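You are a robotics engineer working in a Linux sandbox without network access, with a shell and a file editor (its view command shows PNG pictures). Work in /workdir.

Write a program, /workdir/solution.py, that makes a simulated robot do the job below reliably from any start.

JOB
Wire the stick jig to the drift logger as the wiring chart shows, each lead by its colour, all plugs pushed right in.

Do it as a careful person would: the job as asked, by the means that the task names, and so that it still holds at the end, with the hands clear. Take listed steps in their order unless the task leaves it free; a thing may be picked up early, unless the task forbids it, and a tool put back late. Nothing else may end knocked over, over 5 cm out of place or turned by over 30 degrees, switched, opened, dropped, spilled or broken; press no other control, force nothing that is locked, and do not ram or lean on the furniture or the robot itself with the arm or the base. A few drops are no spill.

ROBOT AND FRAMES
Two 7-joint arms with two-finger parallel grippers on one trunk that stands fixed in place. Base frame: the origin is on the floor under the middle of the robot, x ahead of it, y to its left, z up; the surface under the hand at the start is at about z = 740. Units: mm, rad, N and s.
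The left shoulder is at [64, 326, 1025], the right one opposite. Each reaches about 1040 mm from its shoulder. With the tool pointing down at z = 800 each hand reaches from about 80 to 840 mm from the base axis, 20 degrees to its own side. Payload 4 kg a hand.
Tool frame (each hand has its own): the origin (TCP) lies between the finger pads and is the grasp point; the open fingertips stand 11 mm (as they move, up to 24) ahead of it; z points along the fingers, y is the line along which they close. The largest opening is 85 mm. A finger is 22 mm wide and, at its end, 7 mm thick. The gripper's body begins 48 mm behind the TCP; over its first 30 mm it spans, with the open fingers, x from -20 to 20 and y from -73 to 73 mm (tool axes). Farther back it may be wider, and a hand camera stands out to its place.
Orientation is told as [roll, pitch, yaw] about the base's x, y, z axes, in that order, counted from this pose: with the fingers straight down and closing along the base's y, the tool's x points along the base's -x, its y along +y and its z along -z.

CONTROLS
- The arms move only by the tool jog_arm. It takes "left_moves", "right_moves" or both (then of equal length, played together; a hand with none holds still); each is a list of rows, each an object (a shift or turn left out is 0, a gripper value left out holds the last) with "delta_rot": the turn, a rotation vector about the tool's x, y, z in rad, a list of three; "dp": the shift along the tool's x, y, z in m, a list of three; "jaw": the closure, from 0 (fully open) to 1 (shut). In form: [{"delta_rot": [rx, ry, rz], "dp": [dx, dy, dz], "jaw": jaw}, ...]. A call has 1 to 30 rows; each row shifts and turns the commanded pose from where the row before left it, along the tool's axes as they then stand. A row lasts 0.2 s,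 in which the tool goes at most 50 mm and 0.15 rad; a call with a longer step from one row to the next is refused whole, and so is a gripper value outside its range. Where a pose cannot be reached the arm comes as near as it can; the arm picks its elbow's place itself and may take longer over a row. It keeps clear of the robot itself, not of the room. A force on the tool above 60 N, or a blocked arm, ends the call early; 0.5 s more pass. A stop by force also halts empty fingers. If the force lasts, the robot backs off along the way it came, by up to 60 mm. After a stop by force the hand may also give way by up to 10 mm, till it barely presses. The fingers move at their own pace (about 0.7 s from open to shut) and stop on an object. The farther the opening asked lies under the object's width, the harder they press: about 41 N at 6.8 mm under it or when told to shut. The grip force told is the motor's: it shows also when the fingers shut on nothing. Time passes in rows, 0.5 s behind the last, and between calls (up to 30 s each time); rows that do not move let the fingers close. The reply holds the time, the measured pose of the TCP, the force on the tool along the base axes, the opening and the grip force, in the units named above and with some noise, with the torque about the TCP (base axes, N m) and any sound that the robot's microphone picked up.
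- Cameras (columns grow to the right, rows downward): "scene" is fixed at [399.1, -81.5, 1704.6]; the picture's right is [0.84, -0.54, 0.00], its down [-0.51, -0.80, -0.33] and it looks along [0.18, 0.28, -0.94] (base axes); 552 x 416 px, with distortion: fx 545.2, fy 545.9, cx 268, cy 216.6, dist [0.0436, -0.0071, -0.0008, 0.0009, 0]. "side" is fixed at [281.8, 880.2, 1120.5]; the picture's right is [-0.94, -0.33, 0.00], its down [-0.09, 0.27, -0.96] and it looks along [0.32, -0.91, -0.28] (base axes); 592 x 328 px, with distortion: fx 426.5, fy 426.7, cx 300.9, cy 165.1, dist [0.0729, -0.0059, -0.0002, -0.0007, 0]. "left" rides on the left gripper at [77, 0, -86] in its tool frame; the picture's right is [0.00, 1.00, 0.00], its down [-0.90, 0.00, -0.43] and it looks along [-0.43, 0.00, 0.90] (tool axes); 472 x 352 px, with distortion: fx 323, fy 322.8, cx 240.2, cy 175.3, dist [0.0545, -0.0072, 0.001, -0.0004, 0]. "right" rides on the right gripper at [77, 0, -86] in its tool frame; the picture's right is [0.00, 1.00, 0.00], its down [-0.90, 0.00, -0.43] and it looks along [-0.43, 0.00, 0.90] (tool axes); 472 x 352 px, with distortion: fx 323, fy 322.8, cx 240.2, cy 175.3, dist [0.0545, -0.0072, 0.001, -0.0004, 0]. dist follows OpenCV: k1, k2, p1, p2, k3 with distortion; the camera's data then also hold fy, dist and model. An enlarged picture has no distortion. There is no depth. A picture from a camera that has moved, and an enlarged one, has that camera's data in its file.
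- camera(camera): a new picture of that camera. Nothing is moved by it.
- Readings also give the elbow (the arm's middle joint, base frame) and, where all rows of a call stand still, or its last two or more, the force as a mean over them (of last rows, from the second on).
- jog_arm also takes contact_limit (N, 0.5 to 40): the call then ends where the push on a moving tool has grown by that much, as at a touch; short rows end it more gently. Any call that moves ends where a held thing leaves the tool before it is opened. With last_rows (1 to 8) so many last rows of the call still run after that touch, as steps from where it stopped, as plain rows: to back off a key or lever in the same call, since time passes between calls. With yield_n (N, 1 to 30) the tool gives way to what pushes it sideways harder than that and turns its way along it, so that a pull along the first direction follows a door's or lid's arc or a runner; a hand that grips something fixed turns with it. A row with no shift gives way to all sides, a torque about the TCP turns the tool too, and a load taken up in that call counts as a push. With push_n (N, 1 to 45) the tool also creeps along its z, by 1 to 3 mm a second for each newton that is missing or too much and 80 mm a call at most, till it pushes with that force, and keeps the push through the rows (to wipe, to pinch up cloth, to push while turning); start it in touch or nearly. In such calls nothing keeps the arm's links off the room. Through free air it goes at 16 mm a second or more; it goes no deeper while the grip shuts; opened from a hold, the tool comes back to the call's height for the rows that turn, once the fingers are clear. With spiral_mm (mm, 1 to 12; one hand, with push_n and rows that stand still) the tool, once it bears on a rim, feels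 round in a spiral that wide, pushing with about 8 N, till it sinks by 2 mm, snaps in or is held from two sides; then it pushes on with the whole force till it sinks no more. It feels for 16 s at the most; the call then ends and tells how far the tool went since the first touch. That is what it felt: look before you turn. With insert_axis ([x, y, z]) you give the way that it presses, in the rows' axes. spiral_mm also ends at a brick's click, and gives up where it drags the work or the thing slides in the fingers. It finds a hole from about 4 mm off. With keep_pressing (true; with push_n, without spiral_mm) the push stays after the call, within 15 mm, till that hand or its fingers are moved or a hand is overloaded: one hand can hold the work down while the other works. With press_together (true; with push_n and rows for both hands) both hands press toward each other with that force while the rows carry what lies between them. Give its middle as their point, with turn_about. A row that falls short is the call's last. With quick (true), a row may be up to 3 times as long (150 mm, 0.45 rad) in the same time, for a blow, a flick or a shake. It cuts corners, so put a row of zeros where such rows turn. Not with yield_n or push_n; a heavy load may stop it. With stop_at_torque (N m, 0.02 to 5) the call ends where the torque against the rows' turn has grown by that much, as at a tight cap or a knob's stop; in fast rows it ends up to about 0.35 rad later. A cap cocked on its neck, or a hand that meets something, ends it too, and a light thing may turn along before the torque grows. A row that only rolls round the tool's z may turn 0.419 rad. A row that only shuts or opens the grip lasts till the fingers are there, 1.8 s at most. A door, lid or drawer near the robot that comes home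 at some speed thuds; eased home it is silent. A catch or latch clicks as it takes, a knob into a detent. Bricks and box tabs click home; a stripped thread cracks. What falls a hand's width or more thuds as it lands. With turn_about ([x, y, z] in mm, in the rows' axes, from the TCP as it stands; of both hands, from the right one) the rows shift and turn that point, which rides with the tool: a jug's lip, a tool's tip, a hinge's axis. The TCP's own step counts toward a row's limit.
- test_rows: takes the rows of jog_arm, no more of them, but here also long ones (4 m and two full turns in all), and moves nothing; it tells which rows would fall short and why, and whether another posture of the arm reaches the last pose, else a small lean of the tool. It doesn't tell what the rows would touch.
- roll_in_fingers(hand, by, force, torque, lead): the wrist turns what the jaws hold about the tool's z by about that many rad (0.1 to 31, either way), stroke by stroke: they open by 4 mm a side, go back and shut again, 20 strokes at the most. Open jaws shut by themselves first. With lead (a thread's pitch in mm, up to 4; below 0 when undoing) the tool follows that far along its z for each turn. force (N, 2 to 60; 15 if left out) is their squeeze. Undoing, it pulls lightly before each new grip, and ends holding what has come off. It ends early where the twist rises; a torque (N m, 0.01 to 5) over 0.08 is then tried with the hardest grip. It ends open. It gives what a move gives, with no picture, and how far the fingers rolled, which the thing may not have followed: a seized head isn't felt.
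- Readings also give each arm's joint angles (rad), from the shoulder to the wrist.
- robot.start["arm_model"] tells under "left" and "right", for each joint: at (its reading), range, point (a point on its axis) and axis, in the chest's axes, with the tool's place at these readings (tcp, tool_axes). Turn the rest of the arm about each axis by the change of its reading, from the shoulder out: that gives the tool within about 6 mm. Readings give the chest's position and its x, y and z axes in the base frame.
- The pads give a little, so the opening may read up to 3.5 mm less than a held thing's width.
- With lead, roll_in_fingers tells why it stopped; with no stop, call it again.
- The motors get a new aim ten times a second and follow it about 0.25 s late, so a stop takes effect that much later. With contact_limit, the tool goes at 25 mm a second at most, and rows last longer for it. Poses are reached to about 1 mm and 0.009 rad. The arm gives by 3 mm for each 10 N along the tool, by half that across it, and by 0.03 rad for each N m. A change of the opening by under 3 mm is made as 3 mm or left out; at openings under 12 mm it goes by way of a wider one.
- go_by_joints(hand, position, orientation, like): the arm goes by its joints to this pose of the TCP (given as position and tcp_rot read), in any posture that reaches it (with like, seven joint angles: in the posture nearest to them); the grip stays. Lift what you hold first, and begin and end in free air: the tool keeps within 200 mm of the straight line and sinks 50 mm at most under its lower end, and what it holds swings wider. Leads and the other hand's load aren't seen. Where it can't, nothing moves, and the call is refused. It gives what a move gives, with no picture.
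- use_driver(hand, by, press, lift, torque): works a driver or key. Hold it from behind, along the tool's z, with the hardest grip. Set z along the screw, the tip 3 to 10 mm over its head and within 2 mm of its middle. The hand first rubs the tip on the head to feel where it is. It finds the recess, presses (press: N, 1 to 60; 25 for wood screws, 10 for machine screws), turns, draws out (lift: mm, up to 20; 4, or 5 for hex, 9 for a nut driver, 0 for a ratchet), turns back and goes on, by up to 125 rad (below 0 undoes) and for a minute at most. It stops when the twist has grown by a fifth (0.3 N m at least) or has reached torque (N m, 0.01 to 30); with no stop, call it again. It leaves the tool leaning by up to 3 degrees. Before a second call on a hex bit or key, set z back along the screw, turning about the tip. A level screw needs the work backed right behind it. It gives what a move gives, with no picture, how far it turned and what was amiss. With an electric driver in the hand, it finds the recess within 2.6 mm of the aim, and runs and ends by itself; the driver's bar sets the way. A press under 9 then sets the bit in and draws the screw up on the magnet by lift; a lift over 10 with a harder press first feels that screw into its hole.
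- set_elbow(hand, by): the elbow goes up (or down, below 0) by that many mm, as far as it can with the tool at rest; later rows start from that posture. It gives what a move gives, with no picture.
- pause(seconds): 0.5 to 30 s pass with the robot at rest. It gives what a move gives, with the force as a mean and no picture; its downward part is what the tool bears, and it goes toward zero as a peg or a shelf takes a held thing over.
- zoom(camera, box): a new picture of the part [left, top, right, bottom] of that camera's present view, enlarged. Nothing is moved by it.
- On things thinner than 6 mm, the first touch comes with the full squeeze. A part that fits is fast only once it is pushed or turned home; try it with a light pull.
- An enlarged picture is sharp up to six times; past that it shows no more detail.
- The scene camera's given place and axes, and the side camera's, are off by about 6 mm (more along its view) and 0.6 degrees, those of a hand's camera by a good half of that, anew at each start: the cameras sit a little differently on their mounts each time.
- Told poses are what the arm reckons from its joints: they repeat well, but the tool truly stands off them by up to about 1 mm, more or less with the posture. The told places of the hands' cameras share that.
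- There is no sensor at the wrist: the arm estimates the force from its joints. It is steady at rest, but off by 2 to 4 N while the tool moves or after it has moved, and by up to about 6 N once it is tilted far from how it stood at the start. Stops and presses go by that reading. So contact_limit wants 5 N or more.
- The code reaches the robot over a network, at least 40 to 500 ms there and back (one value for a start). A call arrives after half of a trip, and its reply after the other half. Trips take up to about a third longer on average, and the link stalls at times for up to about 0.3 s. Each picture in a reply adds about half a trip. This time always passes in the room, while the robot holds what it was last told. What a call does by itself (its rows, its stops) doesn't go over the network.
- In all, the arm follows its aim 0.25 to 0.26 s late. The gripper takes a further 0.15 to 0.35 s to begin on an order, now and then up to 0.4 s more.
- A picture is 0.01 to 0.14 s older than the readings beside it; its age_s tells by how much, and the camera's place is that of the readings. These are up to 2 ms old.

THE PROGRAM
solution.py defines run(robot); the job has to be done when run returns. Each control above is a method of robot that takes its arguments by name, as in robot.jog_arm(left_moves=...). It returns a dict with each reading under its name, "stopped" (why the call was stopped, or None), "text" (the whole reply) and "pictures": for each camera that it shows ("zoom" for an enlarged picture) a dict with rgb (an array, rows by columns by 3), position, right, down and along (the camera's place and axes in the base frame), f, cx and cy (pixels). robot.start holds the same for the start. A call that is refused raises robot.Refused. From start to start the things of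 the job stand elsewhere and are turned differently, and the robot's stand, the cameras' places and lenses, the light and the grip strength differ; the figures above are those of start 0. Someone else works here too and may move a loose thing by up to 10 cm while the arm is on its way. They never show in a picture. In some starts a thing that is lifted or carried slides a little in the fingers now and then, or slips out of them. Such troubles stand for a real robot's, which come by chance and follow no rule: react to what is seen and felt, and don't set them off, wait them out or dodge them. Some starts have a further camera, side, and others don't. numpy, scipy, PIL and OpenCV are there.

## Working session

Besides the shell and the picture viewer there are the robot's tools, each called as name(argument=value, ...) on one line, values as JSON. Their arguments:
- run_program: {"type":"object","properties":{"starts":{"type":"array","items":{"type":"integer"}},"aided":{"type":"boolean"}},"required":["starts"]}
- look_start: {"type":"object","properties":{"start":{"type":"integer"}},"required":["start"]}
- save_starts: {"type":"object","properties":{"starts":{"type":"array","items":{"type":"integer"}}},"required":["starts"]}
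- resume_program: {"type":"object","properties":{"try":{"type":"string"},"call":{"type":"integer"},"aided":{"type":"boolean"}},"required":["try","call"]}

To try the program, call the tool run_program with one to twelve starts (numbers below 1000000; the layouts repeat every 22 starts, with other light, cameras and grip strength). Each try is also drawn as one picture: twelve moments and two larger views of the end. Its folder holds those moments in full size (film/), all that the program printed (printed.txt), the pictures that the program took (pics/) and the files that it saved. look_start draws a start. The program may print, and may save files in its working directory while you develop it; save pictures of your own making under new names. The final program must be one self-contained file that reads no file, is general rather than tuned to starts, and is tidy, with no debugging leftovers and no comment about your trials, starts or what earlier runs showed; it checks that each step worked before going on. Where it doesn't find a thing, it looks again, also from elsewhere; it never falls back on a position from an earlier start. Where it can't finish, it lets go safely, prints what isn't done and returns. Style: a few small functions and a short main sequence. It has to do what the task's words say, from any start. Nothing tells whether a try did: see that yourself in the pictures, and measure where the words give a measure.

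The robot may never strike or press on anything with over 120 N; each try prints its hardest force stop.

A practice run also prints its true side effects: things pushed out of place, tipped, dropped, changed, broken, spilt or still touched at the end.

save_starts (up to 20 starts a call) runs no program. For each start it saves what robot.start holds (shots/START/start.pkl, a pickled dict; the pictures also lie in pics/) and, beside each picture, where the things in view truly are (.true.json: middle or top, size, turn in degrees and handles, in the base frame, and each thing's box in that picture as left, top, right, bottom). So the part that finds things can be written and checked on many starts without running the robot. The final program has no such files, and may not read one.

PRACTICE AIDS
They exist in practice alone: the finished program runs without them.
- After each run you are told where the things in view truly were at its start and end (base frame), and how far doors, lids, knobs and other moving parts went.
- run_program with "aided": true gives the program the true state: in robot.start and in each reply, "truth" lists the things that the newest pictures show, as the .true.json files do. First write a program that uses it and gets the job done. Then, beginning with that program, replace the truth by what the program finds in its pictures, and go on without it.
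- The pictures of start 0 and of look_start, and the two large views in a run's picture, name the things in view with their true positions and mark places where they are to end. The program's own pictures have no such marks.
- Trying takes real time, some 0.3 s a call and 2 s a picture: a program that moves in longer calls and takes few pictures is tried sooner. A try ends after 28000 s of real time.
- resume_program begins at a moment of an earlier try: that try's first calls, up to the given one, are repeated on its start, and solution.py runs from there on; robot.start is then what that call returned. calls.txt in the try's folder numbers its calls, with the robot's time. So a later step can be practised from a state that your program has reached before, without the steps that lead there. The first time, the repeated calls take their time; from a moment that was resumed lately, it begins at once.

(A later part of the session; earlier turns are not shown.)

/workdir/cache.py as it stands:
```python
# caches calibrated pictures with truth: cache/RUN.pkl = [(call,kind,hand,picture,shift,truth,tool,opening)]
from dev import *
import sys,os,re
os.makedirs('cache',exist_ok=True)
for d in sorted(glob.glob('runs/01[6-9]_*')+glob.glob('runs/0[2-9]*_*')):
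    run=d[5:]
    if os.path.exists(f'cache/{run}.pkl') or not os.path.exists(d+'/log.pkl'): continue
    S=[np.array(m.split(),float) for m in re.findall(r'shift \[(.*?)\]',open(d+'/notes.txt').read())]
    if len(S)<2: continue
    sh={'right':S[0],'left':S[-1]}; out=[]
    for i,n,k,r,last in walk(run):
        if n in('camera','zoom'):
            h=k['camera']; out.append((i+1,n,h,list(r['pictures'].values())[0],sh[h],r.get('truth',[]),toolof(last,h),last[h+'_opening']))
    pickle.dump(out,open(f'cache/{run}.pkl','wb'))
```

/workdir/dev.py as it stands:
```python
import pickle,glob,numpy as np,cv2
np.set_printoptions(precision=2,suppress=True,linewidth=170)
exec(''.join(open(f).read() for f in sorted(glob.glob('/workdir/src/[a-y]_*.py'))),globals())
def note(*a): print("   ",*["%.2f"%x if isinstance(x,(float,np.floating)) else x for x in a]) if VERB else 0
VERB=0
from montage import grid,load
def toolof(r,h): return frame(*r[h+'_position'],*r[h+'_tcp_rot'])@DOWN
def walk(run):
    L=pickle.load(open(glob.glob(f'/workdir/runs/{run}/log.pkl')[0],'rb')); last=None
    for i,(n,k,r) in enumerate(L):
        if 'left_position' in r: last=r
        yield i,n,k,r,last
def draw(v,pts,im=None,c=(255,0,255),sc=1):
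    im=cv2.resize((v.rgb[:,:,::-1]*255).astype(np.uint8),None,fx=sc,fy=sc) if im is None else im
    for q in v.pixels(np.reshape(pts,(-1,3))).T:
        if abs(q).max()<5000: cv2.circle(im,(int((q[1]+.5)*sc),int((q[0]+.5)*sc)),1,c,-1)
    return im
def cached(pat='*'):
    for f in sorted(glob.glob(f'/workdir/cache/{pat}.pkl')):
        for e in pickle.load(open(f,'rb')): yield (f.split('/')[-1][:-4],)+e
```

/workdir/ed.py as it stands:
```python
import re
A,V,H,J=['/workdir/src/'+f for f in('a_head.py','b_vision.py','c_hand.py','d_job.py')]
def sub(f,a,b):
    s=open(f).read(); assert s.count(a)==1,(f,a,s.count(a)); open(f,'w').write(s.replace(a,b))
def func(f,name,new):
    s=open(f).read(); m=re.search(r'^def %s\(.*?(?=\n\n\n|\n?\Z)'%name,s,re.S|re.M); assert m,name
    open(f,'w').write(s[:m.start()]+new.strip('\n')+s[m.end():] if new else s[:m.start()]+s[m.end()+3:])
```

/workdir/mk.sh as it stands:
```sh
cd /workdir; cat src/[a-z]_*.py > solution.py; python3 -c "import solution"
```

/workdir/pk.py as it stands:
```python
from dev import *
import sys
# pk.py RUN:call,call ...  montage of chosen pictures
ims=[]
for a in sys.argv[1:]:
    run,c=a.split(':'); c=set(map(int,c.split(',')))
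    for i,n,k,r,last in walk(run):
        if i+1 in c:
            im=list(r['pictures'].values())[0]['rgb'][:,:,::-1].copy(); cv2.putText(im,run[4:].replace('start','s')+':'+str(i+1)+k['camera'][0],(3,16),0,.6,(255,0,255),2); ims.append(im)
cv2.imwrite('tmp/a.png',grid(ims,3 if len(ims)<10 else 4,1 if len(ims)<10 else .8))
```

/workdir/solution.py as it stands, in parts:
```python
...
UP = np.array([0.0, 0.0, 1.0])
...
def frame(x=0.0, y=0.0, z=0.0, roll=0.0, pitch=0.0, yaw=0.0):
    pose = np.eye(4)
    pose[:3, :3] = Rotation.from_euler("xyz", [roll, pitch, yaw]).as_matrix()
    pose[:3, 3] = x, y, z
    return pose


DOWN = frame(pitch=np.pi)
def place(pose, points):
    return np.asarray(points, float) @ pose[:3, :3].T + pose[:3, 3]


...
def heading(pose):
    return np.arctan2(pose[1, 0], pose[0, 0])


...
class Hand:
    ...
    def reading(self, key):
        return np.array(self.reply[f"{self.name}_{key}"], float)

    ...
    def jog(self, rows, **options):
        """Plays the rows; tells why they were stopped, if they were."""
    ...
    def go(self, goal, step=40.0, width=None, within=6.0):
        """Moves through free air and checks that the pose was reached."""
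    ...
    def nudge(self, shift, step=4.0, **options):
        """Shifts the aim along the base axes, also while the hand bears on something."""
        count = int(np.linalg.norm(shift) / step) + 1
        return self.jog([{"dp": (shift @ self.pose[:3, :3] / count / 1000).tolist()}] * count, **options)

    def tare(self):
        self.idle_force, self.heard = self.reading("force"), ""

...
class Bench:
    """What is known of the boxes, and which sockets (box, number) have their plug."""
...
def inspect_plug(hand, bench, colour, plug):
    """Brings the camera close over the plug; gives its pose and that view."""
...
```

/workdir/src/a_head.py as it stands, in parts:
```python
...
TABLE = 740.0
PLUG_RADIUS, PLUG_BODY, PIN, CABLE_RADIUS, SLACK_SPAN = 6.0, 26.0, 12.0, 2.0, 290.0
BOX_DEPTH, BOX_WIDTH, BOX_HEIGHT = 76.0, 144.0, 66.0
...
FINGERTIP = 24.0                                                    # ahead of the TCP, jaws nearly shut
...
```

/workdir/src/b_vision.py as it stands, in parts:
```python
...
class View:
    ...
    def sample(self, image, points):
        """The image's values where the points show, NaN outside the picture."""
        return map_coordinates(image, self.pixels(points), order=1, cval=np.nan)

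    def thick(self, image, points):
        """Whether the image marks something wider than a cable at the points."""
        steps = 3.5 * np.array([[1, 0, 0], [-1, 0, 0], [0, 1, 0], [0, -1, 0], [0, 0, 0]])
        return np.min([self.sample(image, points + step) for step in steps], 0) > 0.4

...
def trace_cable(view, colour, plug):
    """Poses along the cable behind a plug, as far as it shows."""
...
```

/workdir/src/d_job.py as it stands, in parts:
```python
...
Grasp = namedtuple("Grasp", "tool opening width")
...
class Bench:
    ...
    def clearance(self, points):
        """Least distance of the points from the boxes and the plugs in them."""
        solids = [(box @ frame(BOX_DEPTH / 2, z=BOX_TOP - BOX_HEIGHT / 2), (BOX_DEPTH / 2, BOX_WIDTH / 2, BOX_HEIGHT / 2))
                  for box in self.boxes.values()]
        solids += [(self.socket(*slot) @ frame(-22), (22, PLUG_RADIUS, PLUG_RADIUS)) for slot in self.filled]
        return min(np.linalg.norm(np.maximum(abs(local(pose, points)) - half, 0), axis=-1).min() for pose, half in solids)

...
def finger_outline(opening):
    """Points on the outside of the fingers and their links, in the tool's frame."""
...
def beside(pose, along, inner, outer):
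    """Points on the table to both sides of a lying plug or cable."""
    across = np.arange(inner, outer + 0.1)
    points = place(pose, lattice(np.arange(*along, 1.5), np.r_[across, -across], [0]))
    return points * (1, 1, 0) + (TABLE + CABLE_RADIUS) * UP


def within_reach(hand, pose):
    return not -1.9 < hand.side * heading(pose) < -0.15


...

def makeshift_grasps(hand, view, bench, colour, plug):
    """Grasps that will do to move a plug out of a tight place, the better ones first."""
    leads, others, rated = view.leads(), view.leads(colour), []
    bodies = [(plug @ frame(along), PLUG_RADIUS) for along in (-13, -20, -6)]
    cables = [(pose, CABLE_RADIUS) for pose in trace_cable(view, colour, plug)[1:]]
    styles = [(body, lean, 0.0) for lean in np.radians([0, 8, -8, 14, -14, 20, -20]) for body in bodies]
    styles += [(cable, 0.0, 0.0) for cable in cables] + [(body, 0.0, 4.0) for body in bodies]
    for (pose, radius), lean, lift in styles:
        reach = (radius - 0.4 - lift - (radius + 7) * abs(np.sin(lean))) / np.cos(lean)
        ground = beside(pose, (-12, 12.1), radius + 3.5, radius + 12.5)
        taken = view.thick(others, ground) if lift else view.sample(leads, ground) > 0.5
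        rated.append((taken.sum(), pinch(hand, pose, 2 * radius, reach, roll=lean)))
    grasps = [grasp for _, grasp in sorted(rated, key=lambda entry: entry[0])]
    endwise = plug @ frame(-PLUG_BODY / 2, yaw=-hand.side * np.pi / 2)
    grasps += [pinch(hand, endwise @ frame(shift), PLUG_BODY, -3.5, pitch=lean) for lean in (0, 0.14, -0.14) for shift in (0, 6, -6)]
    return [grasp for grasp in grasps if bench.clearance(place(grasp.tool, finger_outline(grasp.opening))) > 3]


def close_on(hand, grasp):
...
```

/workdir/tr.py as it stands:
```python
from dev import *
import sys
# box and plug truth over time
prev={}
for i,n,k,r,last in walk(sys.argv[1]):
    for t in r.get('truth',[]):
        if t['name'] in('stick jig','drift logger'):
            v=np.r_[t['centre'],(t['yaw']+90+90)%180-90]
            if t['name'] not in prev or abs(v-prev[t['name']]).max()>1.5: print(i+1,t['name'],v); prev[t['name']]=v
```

resume_program(try="017_start48", call=111)

```text
start 48: the program ran to its end; ended at 206 s after 26 calls; force stops 0; side effects: none; picture: runs/020_start48/film.png
truly, at the start (base frame, mm): yellow lead middle [532.0, 5.0, 742.0]; yellow plug middle [535.0, 195.0, 746.0], turned 179.0 degrees; yellow plug middle [531.0, -184.0, 746.0], turned 179.0 degrees; blue lead middle [689.0, -18.0, 742.0]; blue plug middle [670.0, 171.0, 746.0], turned -174.0 degrees; blue plug middle [710.0, -206.0, 746.0], turned -174.0 degrees; green lead middle [486.0, 29.0, 742.0]; green plug middle [487.0, 218.0, 746.0], turned -180.0 degrees; green plug middle [487.0, -161.0, 746.0], turned -180.0 degrees; red lead middle [587.0, -6.0, 742.0]; red plug middle [579.0, 183.0, 746.0], turned -177.0 degrees; red plug middle [598.0, -195.0, 746.0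], turned -177.0 degrees; lock ring middle [542.0, -321.0, 773.0], turned -90.0 degrees; button pad middle [517.0, 327.0, 755.0], turned -90.0 degrees; new stick middle [655.0, -293.0, 762.0], turned -90.0 degrees; direction pad middle [517.0, 381.0, 754.0], turned -90.0 degrees
truly, at the end (base frame, mm): yellow lead middle [532.0, 5.0, 742.0]; yellow plug middle [534.0, 195.0, 746.0], turned 179.0 degrees; yellow plug middle [530.0, -184.0, 746.0], turned 179.0 degrees; blue lead middle [689.0, -12.0, 743.0]; blue plug middle [687.0, 177.0, 746.0], turned 174.0 degrees; blue plug middle [710.0, -201.0, 746.0], turned -172.0 degrees; green lead middle [550.0, 2.0, 752.0]; green plug middle [690.0, 103.0, 774.0], turned 90.0 degrees; green plug middle [482.0, -167.0, 746.0], turned 177.0 degrees; red lead middle [582.0, -37.0, 751.0]; red plug middle [690.0, 72.0, 774.0], turned 89.0 degrees; red plug middle [596.0, -210.0, 746.0], turned -159.0 degrees; stick jig middle [738.0, 118.0, 785.0], turned -90.0 degrees; red thumb cap middle [703.0, 328.0, 751.0], turned -90.0 degrees; plug-in stick module middle [639.0, 327.0, 756.0], turned -90.0 degrees; keys tray middle [611.0, 354.0, 744.0], turned -90.0 degrees
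plug [683.7 187.8 746. ] 85
3.7072938137441724 [669.8659423  178.92823658 767.66751019]
the fingers shut to 0.0 mm [669.3 179.  768.8]
plug [687.8 188.  746. ] 84
0.8228684410024698 [671.81620496 179.56427911 767.51614274]
the fingers shut to 0.0 mm [671.5 180.7 768.8]
plug [687.6 187.9 746. ] 84
0.0 [675.11753813 179.16981183 767.69387254]
the fingers shut to 0.0 mm [674.9 179.2 771.3]
plug [687.4 188.  746. ] 84
```

```bash
cd /workdir && cat > tmp/x2.py <<'E'

def run(robot):
    h = Hand(robot, "left"); h.camera_shift = np.array([-1.4, 1.4, 2.3])
    bench = Bench({'jig':['yellow','blue','green','red'],'logger':['blue','red','yellow','green']})
    bench.boxes = {'jig': frame(700.5,119,773.8), 'logger': frame(701,-47,773.8)}; bench.filled = {('jig',2),('jig',3)}
    plug = frame(684,187,746,yaw=1.48)
    for force, lat in ((7, 5), (7, 9), (12, 5)):
        plug, view = inspect_plug(h, bench, 'blue', plug)
        print('plug', plug[:3,3].round(1), round(np.degrees(heading(plug))))
        tool = frame(*place(plug, (-13, 0, 6 + 24))) @ frame(pitch=-0.1) @ DOWN
        h.go(frame(z=60) @ tool, width=0); h.go(frame(z=3) @ tool, 15, within=2); h.tare()
        h.jog([{}] * 5, push_n=force); print(h.reading('position'), h.reading('force'))
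        rows = [{"dp": (np.array([-lat, 20 * s, 0]) @ tool[:3, :3] / 4000).tolist()} for s in (1, -1, 1, -1) for _ in range(4)]
        h.jog(rows, push_n=force); print(h.reading('position'), h.reading('force'))
        h.nudge(40 * UP, 20)
    plug, view = inspect_plug(h, bench, 'blue', plug)
    print('plug', plug[:3,3].round(1), round(np.degrees(heading(plug))))
def note(*a): pass
E
cat src/[a-y]_*.py tmp/x2.py > solution.py
```

```text
(no output)
```

resume_program(try="017_start48", call=111)

```text
start 48: the program ran to its end; ended at 212 s after 23 calls; force stops 0; side effects: none; picture: runs/021_start48/film.png
truly, at the start (base frame, mm): yellow lead middle [532.0, 5.0, 742.0]; yellow plug middle [535.0, 195.0, 746.0], turned 179.0 degrees; yellow plug middle [531.0, -184.0, 746.0], turned 179.0 degrees; blue lead middle [689.0, -18.0, 742.0]; blue plug middle [670.0, 171.0, 746.0], turned -174.0 degrees; blue plug middle [710.0, -206.0, 746.0], turned -174.0 degrees; green lead middle [486.0, 29.0, 742.0]; green plug middle [487.0, 218.0, 746.0], turned -180.0 degrees; green plug middle [487.0, -161.0, 746.0], turned -180.0 degrees; red lead middle [587.0, -6.0, 742.0]; red plug middle [579.0, 183.0, 746.0], turned -177.0 degrees; red plug middle [598.0, -195.0, 746.0], turned -177.0 degrees; lock ring middle [542.0, -321.0, 773.0], turned -90.0 degrees; button pad middle [517.0, 327.0, 755.0], turned -90.0 degrees; new stick middle [655.0, -293.0, 762.0], turned -90.0 degrees; direction pad middle [517.0, 381.0, 754.0], turned -90.0 degrees
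truly, at the end (base frame, mm): yellow lead middle [532.0, 5.0, 742.0]; yellow plug middle [534.0, 195.0, 746.0], turned 179.0 degrees; yellow plug middle [530.0, -184.0, 746.0], turned 179.0 degrees; blue lead middle [693.0, -12.0, 743.0]; blue plug middle [680.0, 176.0, 746.0], turned -176.0 degrees; blue plug middle [710.0, -201.0, 746.0], turned -172.0 degrees; green lead middle [550.0, 1.0, 752.0]; green plug middle [689.0, 102.0, 774.0], turned 91.0 degrees; green plug middle [482.0, -167.0, 746.0], turned 177.0 degrees; red lead middle [582.0, -37.0, 751.0]; red plug middle [689.0, 72.0, 774.0], turned 90.0 degrees; red plug middle [596.0, -210.0, 746.0], turned -159.0 degrees; stick jig middle [738.0, 118.0, 785.0], turned -90.0 degrees; red thumb cap middle [703.0, 328.0, 751.0], turned -90.0 degrees; plug-in stick module middle [639.0, 327.0, 756.0], turned -90.0 degrees; keys tray middle [611.0, 354.0, 744.0], turned -90.0 degrees
plug [683.7 187.8 746. ] 85
[683.9 174.6 775.5] [0.1 0.8 5.8]
[664.2 175.3 773.4] [-0.9  2.4  7.8]
plug [681.8 187.8 746. ] 92
[683.7 174.5 775.5] [ 0.1 -1.3  7.2]
[650.4 176.8 764.6] [1.8 3.6 6.1]
plug [680.8 188.3 746. ] 92
[684.1 175.5 775.5] [-1.7  1.1 12.3]
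[667.3 181.1 774.2] [-0.8  6.9 14. ]
plug [677.9 187.8 746. ] 94
```

```bash
cd /workdir && python3 - <<'E'
from ed import *
func(J,'pinch','')
func(J,'makeshift_grasps','''
def makeshift_grasps(hand, view, bench, colour, plug):
    """Grasps that will do to move a plug out of a tight place, the better ones first."""
    leads, others, rated = view.leads(), view.leads(colour), []
    bodies = [(plug @ frame(along), PLUG_RADIUS) for along in (-13, -20, -6)]
    cables = [(pose, CABLE_RADIUS) for pose in trace_cable(view, colour, plug)[1:]]
    styles = [(body, lean, 0.0) for lean in np.radians([0, 8, -8, 14, -14, 20, -20]) for body in bodies]
    styles += [(cable, 0.0, 0.0) for cable in cables] + [(body, 0.0, 4.0) for body in bodies]
    for (pose, radius), lean, lift in styles:
        pose, opening = pose if within_reach(hand, pose) else pose @ frame(yaw=np.pi), 2 * radius + 9
        reach = (radius - 0.4 - lift - (radius + 7) * abs(np.sin(lean))) / np.cos(lean)
        tool = pose @ frame(roll=lean) @ frame(z=FINGERTIP - reach) @ DOWN
        ground = beside(pose, (-12, 12.1), radius + 3.5, opening / 2 + 8)
        taken = view.thick(others, ground) if lift else view.sample(leads, ground) > 0.5
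        if bench.clearance(place(tool, finger_outline(opening))) > 3:
            rated.append((taken.sum(), Grasp(tool, opening, 2 * radius)))
    return [grasp for _, grasp in sorted(rated, key=lambda entry: entry[0])]
''')
sub(A,'PLUG_RADIUS, PLUG_BODY, PIN, CABLE_RADIUS, SLACK_SPAN = 6.0, 26.0, 12.0, 2.0, 290.0','PLUG_RADIUS, PIN, CABLE_RADIUS, SLACK_SPAN = 6.0, 12.0, 2.0, 290.0')
E
sh mk.sh
```

```text
(no output)
```

run_program(starts=[67,68,70,73,75,77,78,79,80,81,82,84], aided=true)

```text
start 67: the program ran to its end; ended at 479 s after 303 calls; force stops 0; side effects: none; picture: runs/022_start67/film.png
truly, at the start (base frame, mm): yellow lead middle [531.0, 34.0, 742.0]; yellow plug middle [521.0, 223.0, 746.0], turned -177.0 degrees; yellow plug middle [543.0, -155.0, 746.0], turned -177.0 degrees; blue lead middle [633.0, -2.0, 742.0]; blue plug middle [610.0, 186.0, 746.0], turned -173.0 degrees; blue plug middle [656.0, -190.0, 746.0], turned -173.0 degrees; green lead middle [498.0, -12.0, 742.0]; green plug middle [488.0, 177.0, 746.0], turned -177.0 degrees; green plug middle [509.0, -201.0, 746.0], turned -177.0 degrees; red lead middle [587.0, 9.0, 742.0]; red plug middle [570.0, 197.0, 746.0], turned -175.0 degrees; red plug middle [606.0, -180.0, 746.0], turned -175.0 degrees; lock ring middle [542.0, -321.0, 773.0], turned -90.0 degrees; new stick middle [655.0, -293.0, 762.0], turned -90.0 degrees; handheld middle [530.0, -405.0, 760.0], turned -90.0 degrees; new stick middle [655.0, -347.0, 762.0], turned -90.0 degrees
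truly, at the end (base frame, mm): yellow lead middle [598.0, 47.0, 764.0]; yellow plug middle [673.0, 171.0, 774.0], turned 88.0 degrees; yellow plug middle [690.0, -63.0, 774.0], turned 84.0 degrees; blue lead middle [588.0, 53.0, 757.0]; blue plug middle [672.0, 140.0, 774.0], turned 88.0 degrees; blue plug middle [690.0, -1.0, 774.0], turned 89.0 degrees; green lead middle [591.0, 8.0, 760.0]; green plug middle [671.0, 109.0, 774.0], turned 88.0 degrees; green plug middle [690.0, -94.0, 774.0], turned -85.0 degrees; red lead middle [593.0, 14.0, 761.0]; red plug middle [670.0, 78.0, 774.0], turned 88.0 degrees; red plug middle [689.0, -32.0, 774.0], turned -84.0 degrees; lock ring middle [542.0, -321.0, 773.0], turned -90.0 degrees; direction pad middle [517.0, 381.0, 754.0], turned -90.0 degrees; button pad middle [517.0, 327.0, 755.0], turned -90.0 degrees; handheld middle [530.0, -405.0, 760.0], turned -90.0 degrees
All four leads are wired as the chart shows.
303 calls;

start 68: the program ran to its end; ended at 654 s after 456 calls; force stops 0; side effects: none; picture: runs/022_start68/film.png
truly, at the start (base frame, mm): yellow lead middle [536.0, -34.0, 742.0]; yellow plug middle [535.0, 156.0, 746.0], turned -179.0 degrees; yellow plug middle [538.0, -223.0, 746.0], turned -179.0 degrees; blue lead middle [658.0, -74.0, 742.0]; blue plug middle [639.0, 114.0, 746.0], turned -175.0 degrees; blue plug middle [675.0, -263.0, 746.0], turned -175.0 degrees; green lead middle [488.0, -10.0, 742.0]; green plug middle [475.0, 179.0, 746.0], turned -176.0 degrees; green plug middle [503.0, -199.0, 746.0], turned -176.0 degrees; red lead middle [588.0, -72.0, 742.0]; red plug middle [579.0, 117.0, 746.0], turned -177.0 degrees; red plug middle [598.0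, -261.0, 746.0], turned -177.0 degrees; lock ring middle [542.0, -371.0, 773.0], turned -90.0 degrees; button pad middle [517.0, 277.0, 755.0], turned -90.0 degrees; direction pad middle [517.0, 331.0, 754.0], turned -90.0 degrees; menu key strip middle [577.0, 304.0, 754.0], turned -90.0 degrees
truly, at the end (base frame, mm): yellow lead middle [593.0, -12.0, 765.0]; yellow plug middle [664.0, 112.0, 774.0], turned 86.0 degrees; yellow plug middle [690.0, -113.0, 774.0], turned 90.0 degrees; blue lead middle [582.0, 0.0, 757.0]; blue plug middle [663.0, 82.0, 774.0], turned 88.0 degrees; blue plug middle [690.0, -51.0, 774.0], turned 88.0 degrees; green lead middle [585.0, -48.0, 760.0]; green plug middle [663.0, 51.0, 774.0], turned 88.0 degrees; green plug middle [690.0, -144.0, 774.0], turned -91.0 degrees; red lead middle [590.0, -49.0, 762.0]; red plug middle [661.0, 20.0, 774.0], turned 88.0 degrees; red plug middle [690.0, -82.0, 774.0], turned -87.0 degrees; lock ring middle [542.0, -371.0, 773.0], turned -90.0 degrees; direction pad middle [517.0, 331.0, 754.0], turned -90.0 degrees; lower shell middle [530.0, 480.0, 758.0], turned -90.0 degrees; button pad middle [517.0, 277.0, 755.0], turned -90.0 degrees
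All four leads are wired as the chart shows.
456 calls; 166 yellow plug slid in fingers; 199 yellow plug slid in fingers; 232 yellow plug slid in fingers; 265 yellow plug slid in fingers

start 70: the program ran to its end; ended at 583 s after 398 calls; force stops 0; side effects: none; picture: runs/022_start70/film.png
truly, at the start (base frame, mm): yellow lead middle [532.0, 6.0, 742.0]; yellow plug middle [535.0, 195.0, 746.0], turned 179.0 degrees; yellow plug middle [531.0, -184.0, 746.0], turned 179.0 degrees; blue lead middle [689.0, -17.0, 742.0]; blue plug middle [669.0, 171.0, 746.0], turned -174.0 degrees; blue plug middle [710.0, -206.0, 746.0], turned -174.0 degrees; green lead middle [486.0, 29.0, 742.0]; green plug middle [486.0, 219.0, 746.0], turned -180.0 degrees; green plug middle [487.0, -160.0, 746.0], turned -180.0 degrees; red lead middle [587.0, -6.0, 742.0]; red plug middle [579.0, 184.0, 746.0], turned -177.0 degrees; red plug middle [598.0, -195.0, 746.0], turned -177.0 degrees; button pad middle [517.0, 327.0, 755.0], turned -90.0 degrees; direction pad middle [517.0, 381.0, 754.0], turned -90.0 degrees; menu key strip middle [577.0, 354.0, 754.0], turned -90.0 degrees; plug-in stick module middle [639.0, 327.0, 756.0], turned -90.0 degrees
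truly, at the end (base frame, mm): yellow lead middle [603.0, 45.0, 765.0]; yellow plug middle [689.0, 165.0, 774.0], turned 90.0 degrees; yellow plug middle [690.0, -63.0, 774.0], turned -87.0 degrees; blue lead middle [594.0, 51.0, 758.0]; blue plug middle [689.0, 134.0, 774.0], turned 90.0 degrees; blue plug middle [690.0, -1.0, 774.0], turned -87.0 degrees; green lead middle [598.0, 6.0, 763.0]; green plug middle [689.0, 103.0, 774.0], turned 90.0 degrees; green plug middle [690.0, -94.0, 774.0], turned -91.0 degrees; red lead middle [600.0, 12.0, 762.0]; red plug middle [690.0, 72.0, 774.0], turned 90.0 degrees; red plug middle [690.0, -32.0, 774.0], turned -79.0 degrees; lock ring middle [542.0, -321.0, 773.0], turned -90.0 degrees; direction pad middle [517.0, 381.0, 754.0], turned -90.0 degrees; button pad middle [517.0, 327.0, 755.0], turned -90.0 degrees; handheld middle [530.0, -405.0, 760.0], turned -90.0 degrees
All four leads are wired as the chart shows.
398 calls;  97 there is no room to take blue plug; 105 there is no room to take blue plug; 113 there is no room to take blue plug; 121 there is no room to take blue plug

start 73: the program ran to its end; ended at 552 s after 330 calls; force stops 0; side effects: none; picture: runs/022_start73/film.png
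truly, at the start (base frame, mm): yellow lead middle [524.0, -29.0, 742.0]; yellow plug middle [526.0, 160.0, 746.0], turned 180.0 degrees; yellow plug middle [524.0, -219.0, 746.0], turned 180.0 degrees; blue lead middle [666.0, -83.0, 742.0]; blue plug middle [638.0, 105.0, 746.0], turned -172.0 degrees; blue plug middle [692.0, -271.0, 746.0], turned -172.0 degrees; green lead middle [490.0, -15.0, 742.0]; green plug middle [491.0, 175.0, 746.0], turned -180.0 degrees; green plug middle [491.0, -204.0, 746.0], turned -180.0 degrees; red lead middle [598.0, -35.0, 742.0]; red plug middle [584.0, 154.0, 746.0], turned -176.0 degrees; red plug middle [614.0, -224.0, 746.0], turned -176.0 degrees; lock ring middle [542.0, -371.0, 773.0], turned -90.0 degrees; new stick middle [655.0, -343.0, 762.0], turned -90.0 degrees; handheld middle [530.0, -455.0, 760.0], turned -90.0 degrees; button pad middle [517.0, 277.0, 755.0], turned -90.0 degrees
truly, at the end (base frame, mm): yellow lead middle [600.0, -1.0, 764.0]; yellow plug middle [677.0, 121.0, 774.0], turned 82.0 degrees; yellow plug middle [690.0, -113.0, 774.0], turned -85.0 degrees; blue lead middle [587.0, 9.0, 756.0]; blue plug middle [672.0, 90.0, 774.0], turned 82.0 degrees; blue plug middle [690.0, -51.0, 774.0], turned -85.0 degrees; green lead middle [590.0, -41.0, 761.0]; green plug middle [668.0, 59.0, 774.0], turned 82.0 degrees; green plug middle [690.0, -144.0, 774.0], turned -91.0 degrees; red lead middle [594.0, -42.0, 762.0]; red plug middle [664.0, 29.0, 774.0], turned 82.0 degrees; red plug middle [690.0, -82.0, 774.0], turned -88.0 degrees; lock ring middle [542.0, -371.0, 773.0], turned -90.0 degrees; direction pad middle [517.0, 331.0, 754.0], turned -90.0 degrees; lower shell middle [530.0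, 480.0, 758.0], turned -90.0 degrees; button pad middle [517.0, 277.0, 755.0], turned -90.0 degrees
All four leads are wired as the chart shows.
330 calls;

start 75: the program ran to its end; ended at 516 s after 330 calls; force stops 0; side effects: none; picture: runs/022_start75/film.png
truly, at the start (base frame, mm): yellow lead middle [535.0, 114.0, 742.0]; yellow plug middle [529.0, 303.0, 746.0], turned -178.0 degrees; yellow plug middle [544.0, -75.0, 746.0], turned -178.0 degrees; blue lead middle [672.0, 22.0, 742.0]; blue plug middle [662.0, 211.0, 746.0], turned -177.0 degrees; blue plug middle [680.0, -168.0, 746.0], turned -177.0 degrees; green lead middle [497.0, 63.0, 742.0]; green plug middle [490.0, 252.0, 746.0], turned -178.0 degrees; green plug middle [506.0, -127.0, 746.0], turned -178.0 degrees; red lead middle [592.0, 32.0, 742.0]; red plug middle [590.0, 222.0, 746.0], turned -179.0 degrees; red plug middle [596.0, -157.0, 746.0], turned -179.0 degrees; button pad middle [517.0, 377.0, 755.0], turned -90.0 degrees; direction pad middle [517.0, 431.0, 754.0], turned -90.0 degrees; menu key strip middle [577.0, 404.0, 754.0], turned -90.0 degrees; plug-in stick module middle [639.0, 377.0, 756.0], turned -90.0 degrees
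truly, at the end (base frame, mm): yellow lead middle [604.0, 96.0, 763.0]; yellow plug middle [689.0, 215.0, 774.0], turned 90.0 degrees; yellow plug middle [689.0, -13.0, 774.0], turned 89.0 degrees; blue lead middle [595.0, 104.0, 756.0]; blue plug middle [689.0, 184.0, 774.0], turned 90.0 degrees; blue plug middle [689.0, 49.0, 774.0], turned -87.0 degrees; green lead middle [598.0, 58.0, 761.0]; green plug middle [689.0, 153.0, 774.0], turned 90.0 degrees; green plug middle [690.0, -44.0, 774.0], turned 76.0 degrees; red lead middle [599.0, 68.0, 761.0]; red plug middle [689.0, 122.0, 774.0], turned 90.0 degrees; red plug middle [689.0, 18.0, 774.0], turned -82.0 degrees; lock ring middle [542.0, -271.0, 773.0], turned -90.0 degrees; button pad middle [517.0, 377.0, 755.0], turned -90.0 degrees; direction pad middle [517.0, 431.0, 754.0], turned -90.0 degrees; handheld middle [530.0, -355.0, 760.0], turned -90.0 degrees
All four leads are wired as the chart shows.
330 calls;

start 77: the program ran to its end; ended at 576 s after 381 calls; force stops 0; side effects: none; picture: runs/022_start77/film.png
truly, at the start (base frame, mm): yellow lead middle [540.0, 28.0, 742.0]; yellow plug middle [536.0, 217.0, 746.0], turned -179.0 degrees; yellow plug middle [545.0, -161.0, 746.0], turned -179.0 degrees; blue lead middle [667.0, 56.0, 742.0]; blue plug middle [699.0, 243.0, 746.0], turned 170.0 degrees; blue plug middle [635.0, -131.0, 746.0], turned 170.0 degrees; green lead middle [479.0, 32.0, 742.0]; green plug middle [481.0, 221.0, 746.0], turned 180.0 degrees; green plug middle [479.0, -158.0, 746.0], turned 180.0 degrees; red lead middle [583.0, 29.0, 742.0]; red plug middle [572.0, 218.0, 746.0], turned -176.0 degrees; red plug middle [596.0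, -160.0, 746.0], turned -176.0 degrees; button pad middle [517.0, 327.0, 755.0], turned -90.0 degrees; lock ring middle [542.0, -321.0, 773.0], turned -90.0 degrees; direction pad middle [517.0, 381.0, 754.0], turned -90.0 degrees; menu key strip middle [577.0, 354.0, 754.0], turned -90.0 degrees
truly, at the end (base frame, mm): yellow lead middle [600.0, 51.0, 763.0]; yellow plug middle [680.0, 169.0, 774.0], turned 93.0 degrees; yellow plug middle [689.0, -63.0, 774.0], turned 90.0 degrees; blue lead middle [590.0, 60.0, 757.0]; blue plug middle [682.0, 138.0, 774.0], turned 93.0 degrees; blue plug middle [690.0, -1.0, 774.0], turned 89.0 degrees; green lead middle [595.0, 8.0, 762.0]; green plug middle [683.0, 107.0, 774.0], turned 93.0 degrees; green plug middle [689.0, -94.0, 774.0], turned -72.0 degrees; red lead middle [589.0, 14.0, 756.0]; red plug middle [685.0, 76.0, 774.0], turned 93.0 degrees; red plug middle [689.0, -33.0, 774.0], turned -68.0 degrees; lock ring middle [542.0, -321.0, 773.0], turned -90.0 degrees; direction pad middle [517.0, 381.0, 754.0], turned -90.0 degrees; button pad middle [517.0, 327.0, 755.0], turned -90.0 degrees; handheld middle [530.0, -405.0, 760.0], turned -90.0 degrees
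All four leads are wired as the chart shows.
381 calls; 156 yellow plug slid in fingers; 299 yellow plug slid in fingers

start 78: the program ran to its end; ended at 518 s after 335 calls; force stops 0; side effects: none; picture: runs/022_start78/film.png
truly, at the start (base frame, mm): yellow lead middle [531.0, 74.0, 742.0]; yellow plug middle [529.0, 263.0, 746.0], turned -179.0 degrees; yellow plug middle [536.0, -116.0, 746.0], turned -179.0 degrees; blue lead middle [673.0, 46.0, 742.0]; blue plug middle [636.0, 232.0, 746.0], turned -169.0 degrees; blue plug middle [709.0, -140.0, 746.0], turned -169.0 degrees; green lead middle [480.0, 70.0, 742.0]; green plug middle [477.0, 260.0, 746.0], turned -179.0 degrees; green plug middle [485.0, -119.0, 746.0], turned -179.0 degrees; red lead middle [571.0, 30.0, 742.0]; red plug middle [576.0, 220.0, 746.0], turned 179.0 degrees; red plug middle [568.0, -159.0, 746.0], turned 179.0 degrees; button pad middle [517.0, 377.0, 755.0], turned -90.0 degrees; direction pad middle [517.0, 431.0, 754.0], turned -90.0 degrees; menu key strip middle [577.0, 404.0, 754.0], turned -90.0 degrees; plug-in stick module middle [639.0, 377.0, 756.0], turned -90.0 degrees
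truly, at the end (base frame, mm): yellow lead middle [599.0, 96.0, 763.0]; yellow plug middle [680.0, 215.0, 774.0], turned 89.0 degrees; yellow plug middle [689.0, -13.0, 774.0], turned 83.0 degrees; blue lead middle [591.0, 100.0, 757.0]; blue plug middle [679.0, 184.0, 774.0], turned 88.0 degrees; blue plug middle [689.0, 48.0, 774.0], turned 89.0 degrees; green lead middle [593.0, 57.0, 760.0]; green plug middle [679.0, 153.0, 774.0], turned 89.0 degrees; green plug middle [689.0, -44.0, 774.0], turned -85.0 degrees; red lead middle [595.0, 63.0, 761.0]; red plug middle [678.0, 122.0, 774.0], turned 89.0 degrees; red plug middle [689.0, 18.0, 774.0], turned -75.0 degrees; lock ring middle [542.0, -271.0, 773.0], turned -90.0 degrees; button pad middle [517.0, 377.0, 755.0], turned -90.0 degrees; direction pad middle [517.0, 431.0, 754.0], turned -90.0 degrees; handheld middle [530.0, -355.0, 760.0], turned -90.0 degrees
All four leads are wired as the chart shows.
335 calls;

start 79: the program ran to its end; ended at 562 s after 329 calls; force stops 0; side effects: none; picture: runs/022_start79/film.png
truly, at the start (base frame, mm): yellow lead middle [533.0, 35.0, 742.0]; yellow plug middle [534.0, 225.0, 746.0], turned -180.0 degrees; yellow plug middle [534.0, -154.0, 746.0], turned -180.0 degrees; blue lead middle [648.0, 50.0, 742.0]; blue plug middle [673.0, 238.0, 746.0], turned 172.0 degrees; blue plug middle [621.0, -137.0, 746.0], turned 172.0 degrees; green lead middle [486.0, -43.0, 742.0]; green plug middle [482.0, 147.0, 746.0], turned -179.0 degrees; green plug middle [491.0, -232.0, 746.0], turned -179.0 degrees; red lead middle [588.0, 12.0, 742.0]; red plug middle [597.0, 202.0, 746.0], turned 178.0 degrees; red plug middle [580.0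, -177.0, 746.0], turned 178.0 degrees; button pad middle [517.0, 327.0, 755.0], turned -90.0 degrees; menu key strip middle [577.0, 354.0, 754.0], turned -90.0 degrees; direction pad middle [517.0, 381.0, 754.0], turned -90.0 degrees; plug-in stick module middle [639.0, 327.0, 756.0], turned -90.0 degrees
truly, at the end (base frame, mm): yellow lead middle [595.0, 51.0, 755.0]; yellow plug middle [664.0, 168.0, 774.0], turned 88.0 degrees; yellow plug middle [690.0, -63.0, 774.0], turned -88.0 degrees; blue lead middle [580.0, 64.0, 758.0]; blue plug middle [664.0, 137.0, 774.0], turned 88.0 degrees; blue plug middle [689.0, -1.0, 774.0], turned 89.0 degrees; green lead middle [586.0, 5.0, 762.0]; green plug middle [663.0, 106.0, 774.0], turned 88.0 degrees; green plug middle [690.0, -94.0, 774.0], turned -94.0 degrees; red lead middle [577.0, 17.0, 757.0]; red plug middle [662.0, 75.0, 774.0], turned 88.0 degrees; red plug middle [690.0, -32.0, 774.0], turned -83.0 degrees; lock ring middle [542.0, -321.0, 773.0], turned -90.0 degrees; direction pad middle [517.0, 381.0, 754.0], turned -90.0 degrees; button pad middle [517.0, 327.0, 755.0], turned -90.0 degrees; handheld middle [530.0, -405.0, 760.0], turned -90.0 degrees
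All four leads are wired as the chart shows.
329 calls;

start 80: the program ran to its end; ended at 577 s after 361 calls; force stops 0; side effects: none; picture: runs/022_start80/film.png
truly, at the start (base frame, mm): yellow lead middle [546.0, 64.0, 742.0]; yellow plug middle [554.0, 253.0, 746.0], turned 178.0 degrees; yellow plug middle [540.0, -125.0, 746.0], turned 178.0 degrees; blue lead middle [665.0, 92.0, 742.0]; blue plug middle [641.0, 280.0, 746.0], turned -173.0 degrees; blue plug middle [687.0, -96.0, 746.0], turned -173.0 degrees; green lead middle [485.0, 107.0, 742.0]; green plug middle [486.0, 297.0, 746.0], turned -180.0 degrees; green plug middle [487.0, -82.0, 746.0], turned -180.0 degrees; red lead middle [577.0, 134.0, 742.0]; red plug middle [580.0, 324.0, 746.0], turned 179.0 degrees; red plug middle [575.0, -55.0, 746.0], turned 179.0 degrees; lock ring middle [542.0, -221.0, 773.0], turned -90.0 degrees; button pad middle [517.0, 427.0, 755.0], turned -90.0 degrees; handheld middle [530.0, -305.0, 760.0], turned -90.0 degrees; menu key strip middle [577.0, 454.0, 754.0], turned -90.0 degrees
truly, at the end (base frame, mm): yellow lead middle [606.0, 149.0, 763.0]; yellow plug middle [689.0, 272.0, 774.0], turned 90.0 degrees; yellow plug middle [690.0, 37.0, 774.0], turned -88.0 degrees; blue lead middle [596.0, 155.0, 757.0]; blue plug middle [689.0, 241.0, 774.0], turned 89.0 degrees; blue plug middle [690.0, 98.0, 774.0], turned 88.0 degrees; green lead middle [599.0, 110.0, 760.0]; green plug middle [689.0, 210.0, 774.0], turned 89.0 degrees; green plug middle [689.0, 6.0, 774.0], turned -83.0 degrees; red lead middle [601.0, 116.0, 761.0]; red plug middle [689.0, 179.0, 774.0], turned 89.0 degrees; red plug middle [690.0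, 67.0, 774.0], turned -87.0 degrees; lock ring middle [542.0, -221.0, 773.0], turned -90.0 degrees; handheld middle [530.0, -305.0, 760.0], turned -90.0 degrees; button pad middle [517.0, 427.0, 755.0], turned -90.0 degrees; lock ring middle [542.0, -389.0, 773.0], turned -90.0 degrees
All four leads are wired as the chart shows.
361 calls;

start 81: the program ran to its end; ended at 913 s after 527 calls; force stops 0; side effects: none; picture: runs/022_start81/film.png
truly, at the start (base frame, mm): yellow lead middle [534.0, 146.0, 742.0]; yellow plug middle [540.0, 335.0, 746.0], turned 178.0 degrees; yellow plug middle [529.0, -44.0, 746.0], turned 178.0 degrees; blue lead middle [657.0, 160.0, 742.0]; blue plug middle [681.0, 347.0, 746.0], turned 171.0 degrees; blue plug middle [622.0, -26.0, 746.0], turned 169.0 degrees; green lead middle [499.0, 58.0, 742.0]; green plug middle [497.0, 247.0, 746.0], turned -179.0 degrees; green plug middle [503.0, -132.0, 746.0], turned -179.0 degrees; red lead middle [640.0, 162.0, 743.0]; red plug middle [605.0, 348.0, 746.0], turned -171.0 degrees; red plug middle [666.0, -25.0, 746.0], turned -180.0 degrees; lock ring middle [542.0, -221.0, 773.0], turned -90.0 degrees; button pad middle [517.0, 427.0, 755.0], turned -90.0 degrees; handheld middle [530.0, -305.0, 760.0], turned -90.0 degrees; direction pad middle [517.0, 481.0, 754.0], turned -90.0 degrees
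truly, at the end (base frame, mm): yellow lead middle [526.0, 149.0, 742.0]; yellow plug middle [523.0, 338.0, 746.0], turned 179.0 degrees; yellow plug middle [539.0, -40.0, 746.0], turned -175.0 degrees; blue lead middle [568.0, 125.0, 752.0]; blue plug middle [660.0, 236.0, 774.0], turned 96.0 degrees; blue plug middle [622.0, -33.0, 746.0], turned -149.0 degrees; green lead middle [548.0, 79.0, 751.0]; green plug middle [664.0, 205.0, 774.0], turned 96.0 degrees; green plug middle [497.0, -100.0, 746.0], turned 173.0 degrees; red lead middle [601.0, 62.0, 754.0]; red plug middle [667.0, 174.0, 774.0], turned 96.0 degrees; red plug middle [689.0, -84.0, 746.0], turned -134.0 degrees; lock ring middle [542.0, -221.0, 773.0], turned -90.0 degrees; handheld middle [530.0, -305.0, 760.0], turned -90.0 degrees; button pad middle [517.0, 427.0, 755.0], turned -90.0 degrees; lock ring middle [542.0, -389.0, 773.0], turned -90.0 degrees
Not done: the yellow plug is not right in the jig (the yellow plug slid in the fingers).
527 calls; 154 yellow plug slid in fingers; 187 yellow plug slid in fingers; 220 yellow plug slid in fingers; 253 yellow plug slid in fingers; 287 yellow plug slid in fingers; 320 yellow plug slid in fingers; 353 yellow plug slid in fingers; 386 yellow plug slid in finge

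start 82: the program ran to its end; ended at 320 s after 205 calls; force stops 0; side effects: none; picture: runs/022_start82/film.png
truly, at the start (base frame, mm): yellow lead middle [535.0, -31.0, 742.0]; yellow plug middle [529.0, 158.0, 746.0], turned -178.0 degrees; yellow plug middle [544.0, -220.0, 746.0], turned -178.0 degrees; blue lead middle [626.0, -11.0, 742.0]; blue plug middle [637.0, 178.0, 746.0], turned 176.0 degrees; blue plug middle [614.0, -200.0, 746.0], turned 176.0 degrees; green lead middle [495.0, -29.0, 742.0]; green plug middle [497.0, 160.0, 746.0], turned 180.0 degrees; green plug middle [495.0, -219.0, 746.0], turned 180.0 degrees; red lead middle [576.0, 23.0, 742.0]; red plug middle [574.0, 212.0, 746.0], turned -179.0 degrees; red plug middle [580.0, -167.0, 746.0], turned -179.0 degrees; button pad middle [517.0, 327.0, 755.0], turned -90.0 degrees; direction pad middle [517.0, 381.0, 754.0], turned -90.0 degrees; menu key strip middle [577.0, 354.0, 754.0], turned -90.0 degrees; plug-in stick module middle [639.0, 327.0, 756.0], turned -90.0 degrees
truly, at the end (base frame, mm): yellow lead middle [533.0, -31.0, 742.0]; yellow plug middle [528.0, 158.0, 746.0], turned -178.0 degrees; yellow plug middle [543.0, -220.0, 746.0], turned -178.0 degrees; blue lead middle [626.0, -11.0, 742.0]; blue plug middle [637.0, 178.0, 746.0], turned 176.0 degrees; blue plug middle [614.0, -200.0, 746.0], turned 176.0 degrees; green lead middle [548.0, -18.0, 752.0]; green plug middle [668.0, 107.0, 774.0], turned 99.0 degrees; green plug middle [490.0, -194.0, 746.0], turned 171.0 degrees; red lead middle [566.0, -29.0, 749.0]; red plug middle [673.0, 76.0, 774.0], turned 99.0 degrees; red plug middle [582.0, -201.0, 746.0], turned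 -163.0 degrees; lock ring middle [542.0, -321.0, 773.0], turned -90.0 degrees; direction pad middle [517.0, 381.0, 754.0], turned -90.0 degrees; button pad middle [517.0, 327.0, 755.0], turned -90.0 degrees; handheld middle [530.0, -405.0, 760.0], turned -90.0 degrees
Not done: the blue plug is not right in the jig (there is no room to take the blue plug).
205 calls; 109 there is no room to take blue plug; 117 there is no room to take blue plug; 125 there is no room to take blue plug; 133 there is no room to take blue plug; 141 there is no room to take blue plug; 149 there is no room to take blue plug; 157 there is no room

start 84: the program ran to its end; ended at 492 s after 336 calls; force stops 0; side effects: none; picture: runs/022_start84/film.png
truly, at the start (base frame, mm): yellow lead middle [531.0, 39.0, 742.0]; yellow plug middle [521.0, 228.0, 746.0], turned -177.0 degrees; yellow plug middle [541.0, -150.0, 746.0], turned -177.0 degrees; blue lead middle [651.0, 65.0, 742.0]; blue plug middle [684.0, 252.0, 746.0], turned 170.0 degrees; blue plug middle [618.0, -121.0, 746.0], turned 170.0 degrees; green lead middle [480.0, 49.0, 742.0]; green plug middle [482.0, 238.0, 746.0], turned 179.0 degrees; green plug middle [479.0, -141.0, 746.0], turned 180.0 degrees; red lead middle [564.0, -30.0, 742.0]; red plug middle [556.0, 159.0, 746.0], turned -177.0 degrees; red plug middle [573.0, -220.0, 746.0], turned -177.0 degrees; lock ring middle [542.0, -321.0, 773.0], turned -90.0 degrees; new stick middle [655.0, -293.0, 762.0], turned -90.0 degrees; drift logger middle [738.0, -48.0, 773.0], turned -90.0 degrees; green tray middle [657.0, -320.0, 746.0], turned -90.0 degrees
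truly, at the end (base frame, mm): yellow lead middle [598.0, 46.0, 764.0]; yellow plug middle [676.0, 172.0, 774.0], turned 96.0 degrees; yellow plug middle [690.0, -63.0, 774.0], turned -86.0 degrees; blue lead middle [588.0, 63.0, 757.0]; blue plug middle [679.0, 141.0, 774.0], turned 95.0 degrees; blue plug middle [690.0, -1.0, 774.0], turned 89.0 degrees; green lead middle [594.0, 7.0, 761.0]; green plug middle [682.0, 110.0, 774.0], turned 96.0 degrees; green plug middle [690.0, -94.0, 774.0], turned -88.0 degrees; red lead middle [597.0, 13.0, 761.0]; red plug middle [685.0, 80.0, 774.0], turned 95.0 degrees; red plug middle [690.0, -32.0, 774.0], turned -85.0 degrees; lock ring middle [542.0, -321.0, 773.0], turned -90.0 degrees; direction pad middle [517.0, 381.0, 754.0], turned -90.0 degrees; button pad middle [517.0, 327.0, 755.0], turned -90.0 degrees; handheld middle [530.0, -405.0, 760.0], turned -90.0 degrees
All four leads are wired as the chart shows.
336 calls;
```

```bash
cd /workdir; python3 cache.py; for s in 68 77 81; do grep -h "slid" runs/022_start$s/notes.txt | grep -v "SETBACK\|trouble" | awk '{printf "%s:%s(%s) ", $1, $3, $4}'; echo; done; grep -h "plug blue\|jig 0\|jig 1" runs/022_start82/notes.txt | tail -4;  grep -h "plug blue\|relocate" runs/022_start70/notes.txt; python3 tr.py 022_start82; python3 tr.py 022_start81
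```

```text
42:-1.50(11.6) 75:-1.70(11.6) 122:-1.20(12.0) 156:-8.20(11.6) 189:-10.90(12.0) 222:-9.10(12.0) 255:-7.80(11.6) 288:None(12.0) 327:-1.00(12.0) 358:-0.70(12.0) 394:-1.30(12.0) 428:-2.00(12.0) 
42:-0.00(11.6) 77:-1.80(12.0) 114:-1.90(11.6) 146:-5.80(12.0) 179:-2.40(12.0) 219:0.30(12.0) 251:-0.80(12.0) 289:-6.40(11.6) 322:-1.60(11.6) 355:-1.50(12.0) 
42:-1.80(11.5) 76:-0.50(12.0) 110:-1.30(12.0) 144:-9.60(12.0) 177:-9.50(11.5) 210:-10.20(11.5) 243:-10.10(12.0) 277:-9.60(11.5) 310:-8.70(11.5) 343:-8.40(12.0) 376:-9.00(11.5) 409:-9.90(11.5) 443:-9.70(11.5) 476:-9.60(11.5) 509:-10.70(12.0) 
193 jig 0.98 [674.8 123.1   9.2]
195 jig 0.79 [674.7 122.7   9.2]
197 plug blue [637.2 187.9 746. ] 85.96
201 jig 0.98 [674.8 122.7   9.3]
 97 plug blue [669. 182. 746.] 95.90
105 plug blue [669.  182.2 746. ] 96.06
113 plug blue [669.  181.7 746. ] 96.23
121 plug blue [669.  181.9 746. ] 96.17
129 plug blue [668.9 182.  746. ] 95.97
129 relocate blue [-46.   0.] [-6.  8. 21.]
142 plug blue [623.8 180.2 746. ] 99.17
212 plug blue [ 700.8 -167.1  746. ] -59.59
212 relocate blue [-58.   0.] [-6. -3. 20.]
226 plug blue [ 643.6 -167.9  746. ] -65.00
15 stick jig [713. 130. 785.   9.]
21 drift logger [738. -48. 773.   0.]
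15 drift logger [738.  52. 773.   0.]
21 stick jig [711. 226. 785.   6.]
```

```bash
cd /workdir && python3 pk.py 022_start81:110,144 022_start68:156,288 022_start77:146,179,289 022_start82:109 022_start70:97
```

```text
(no output)
```

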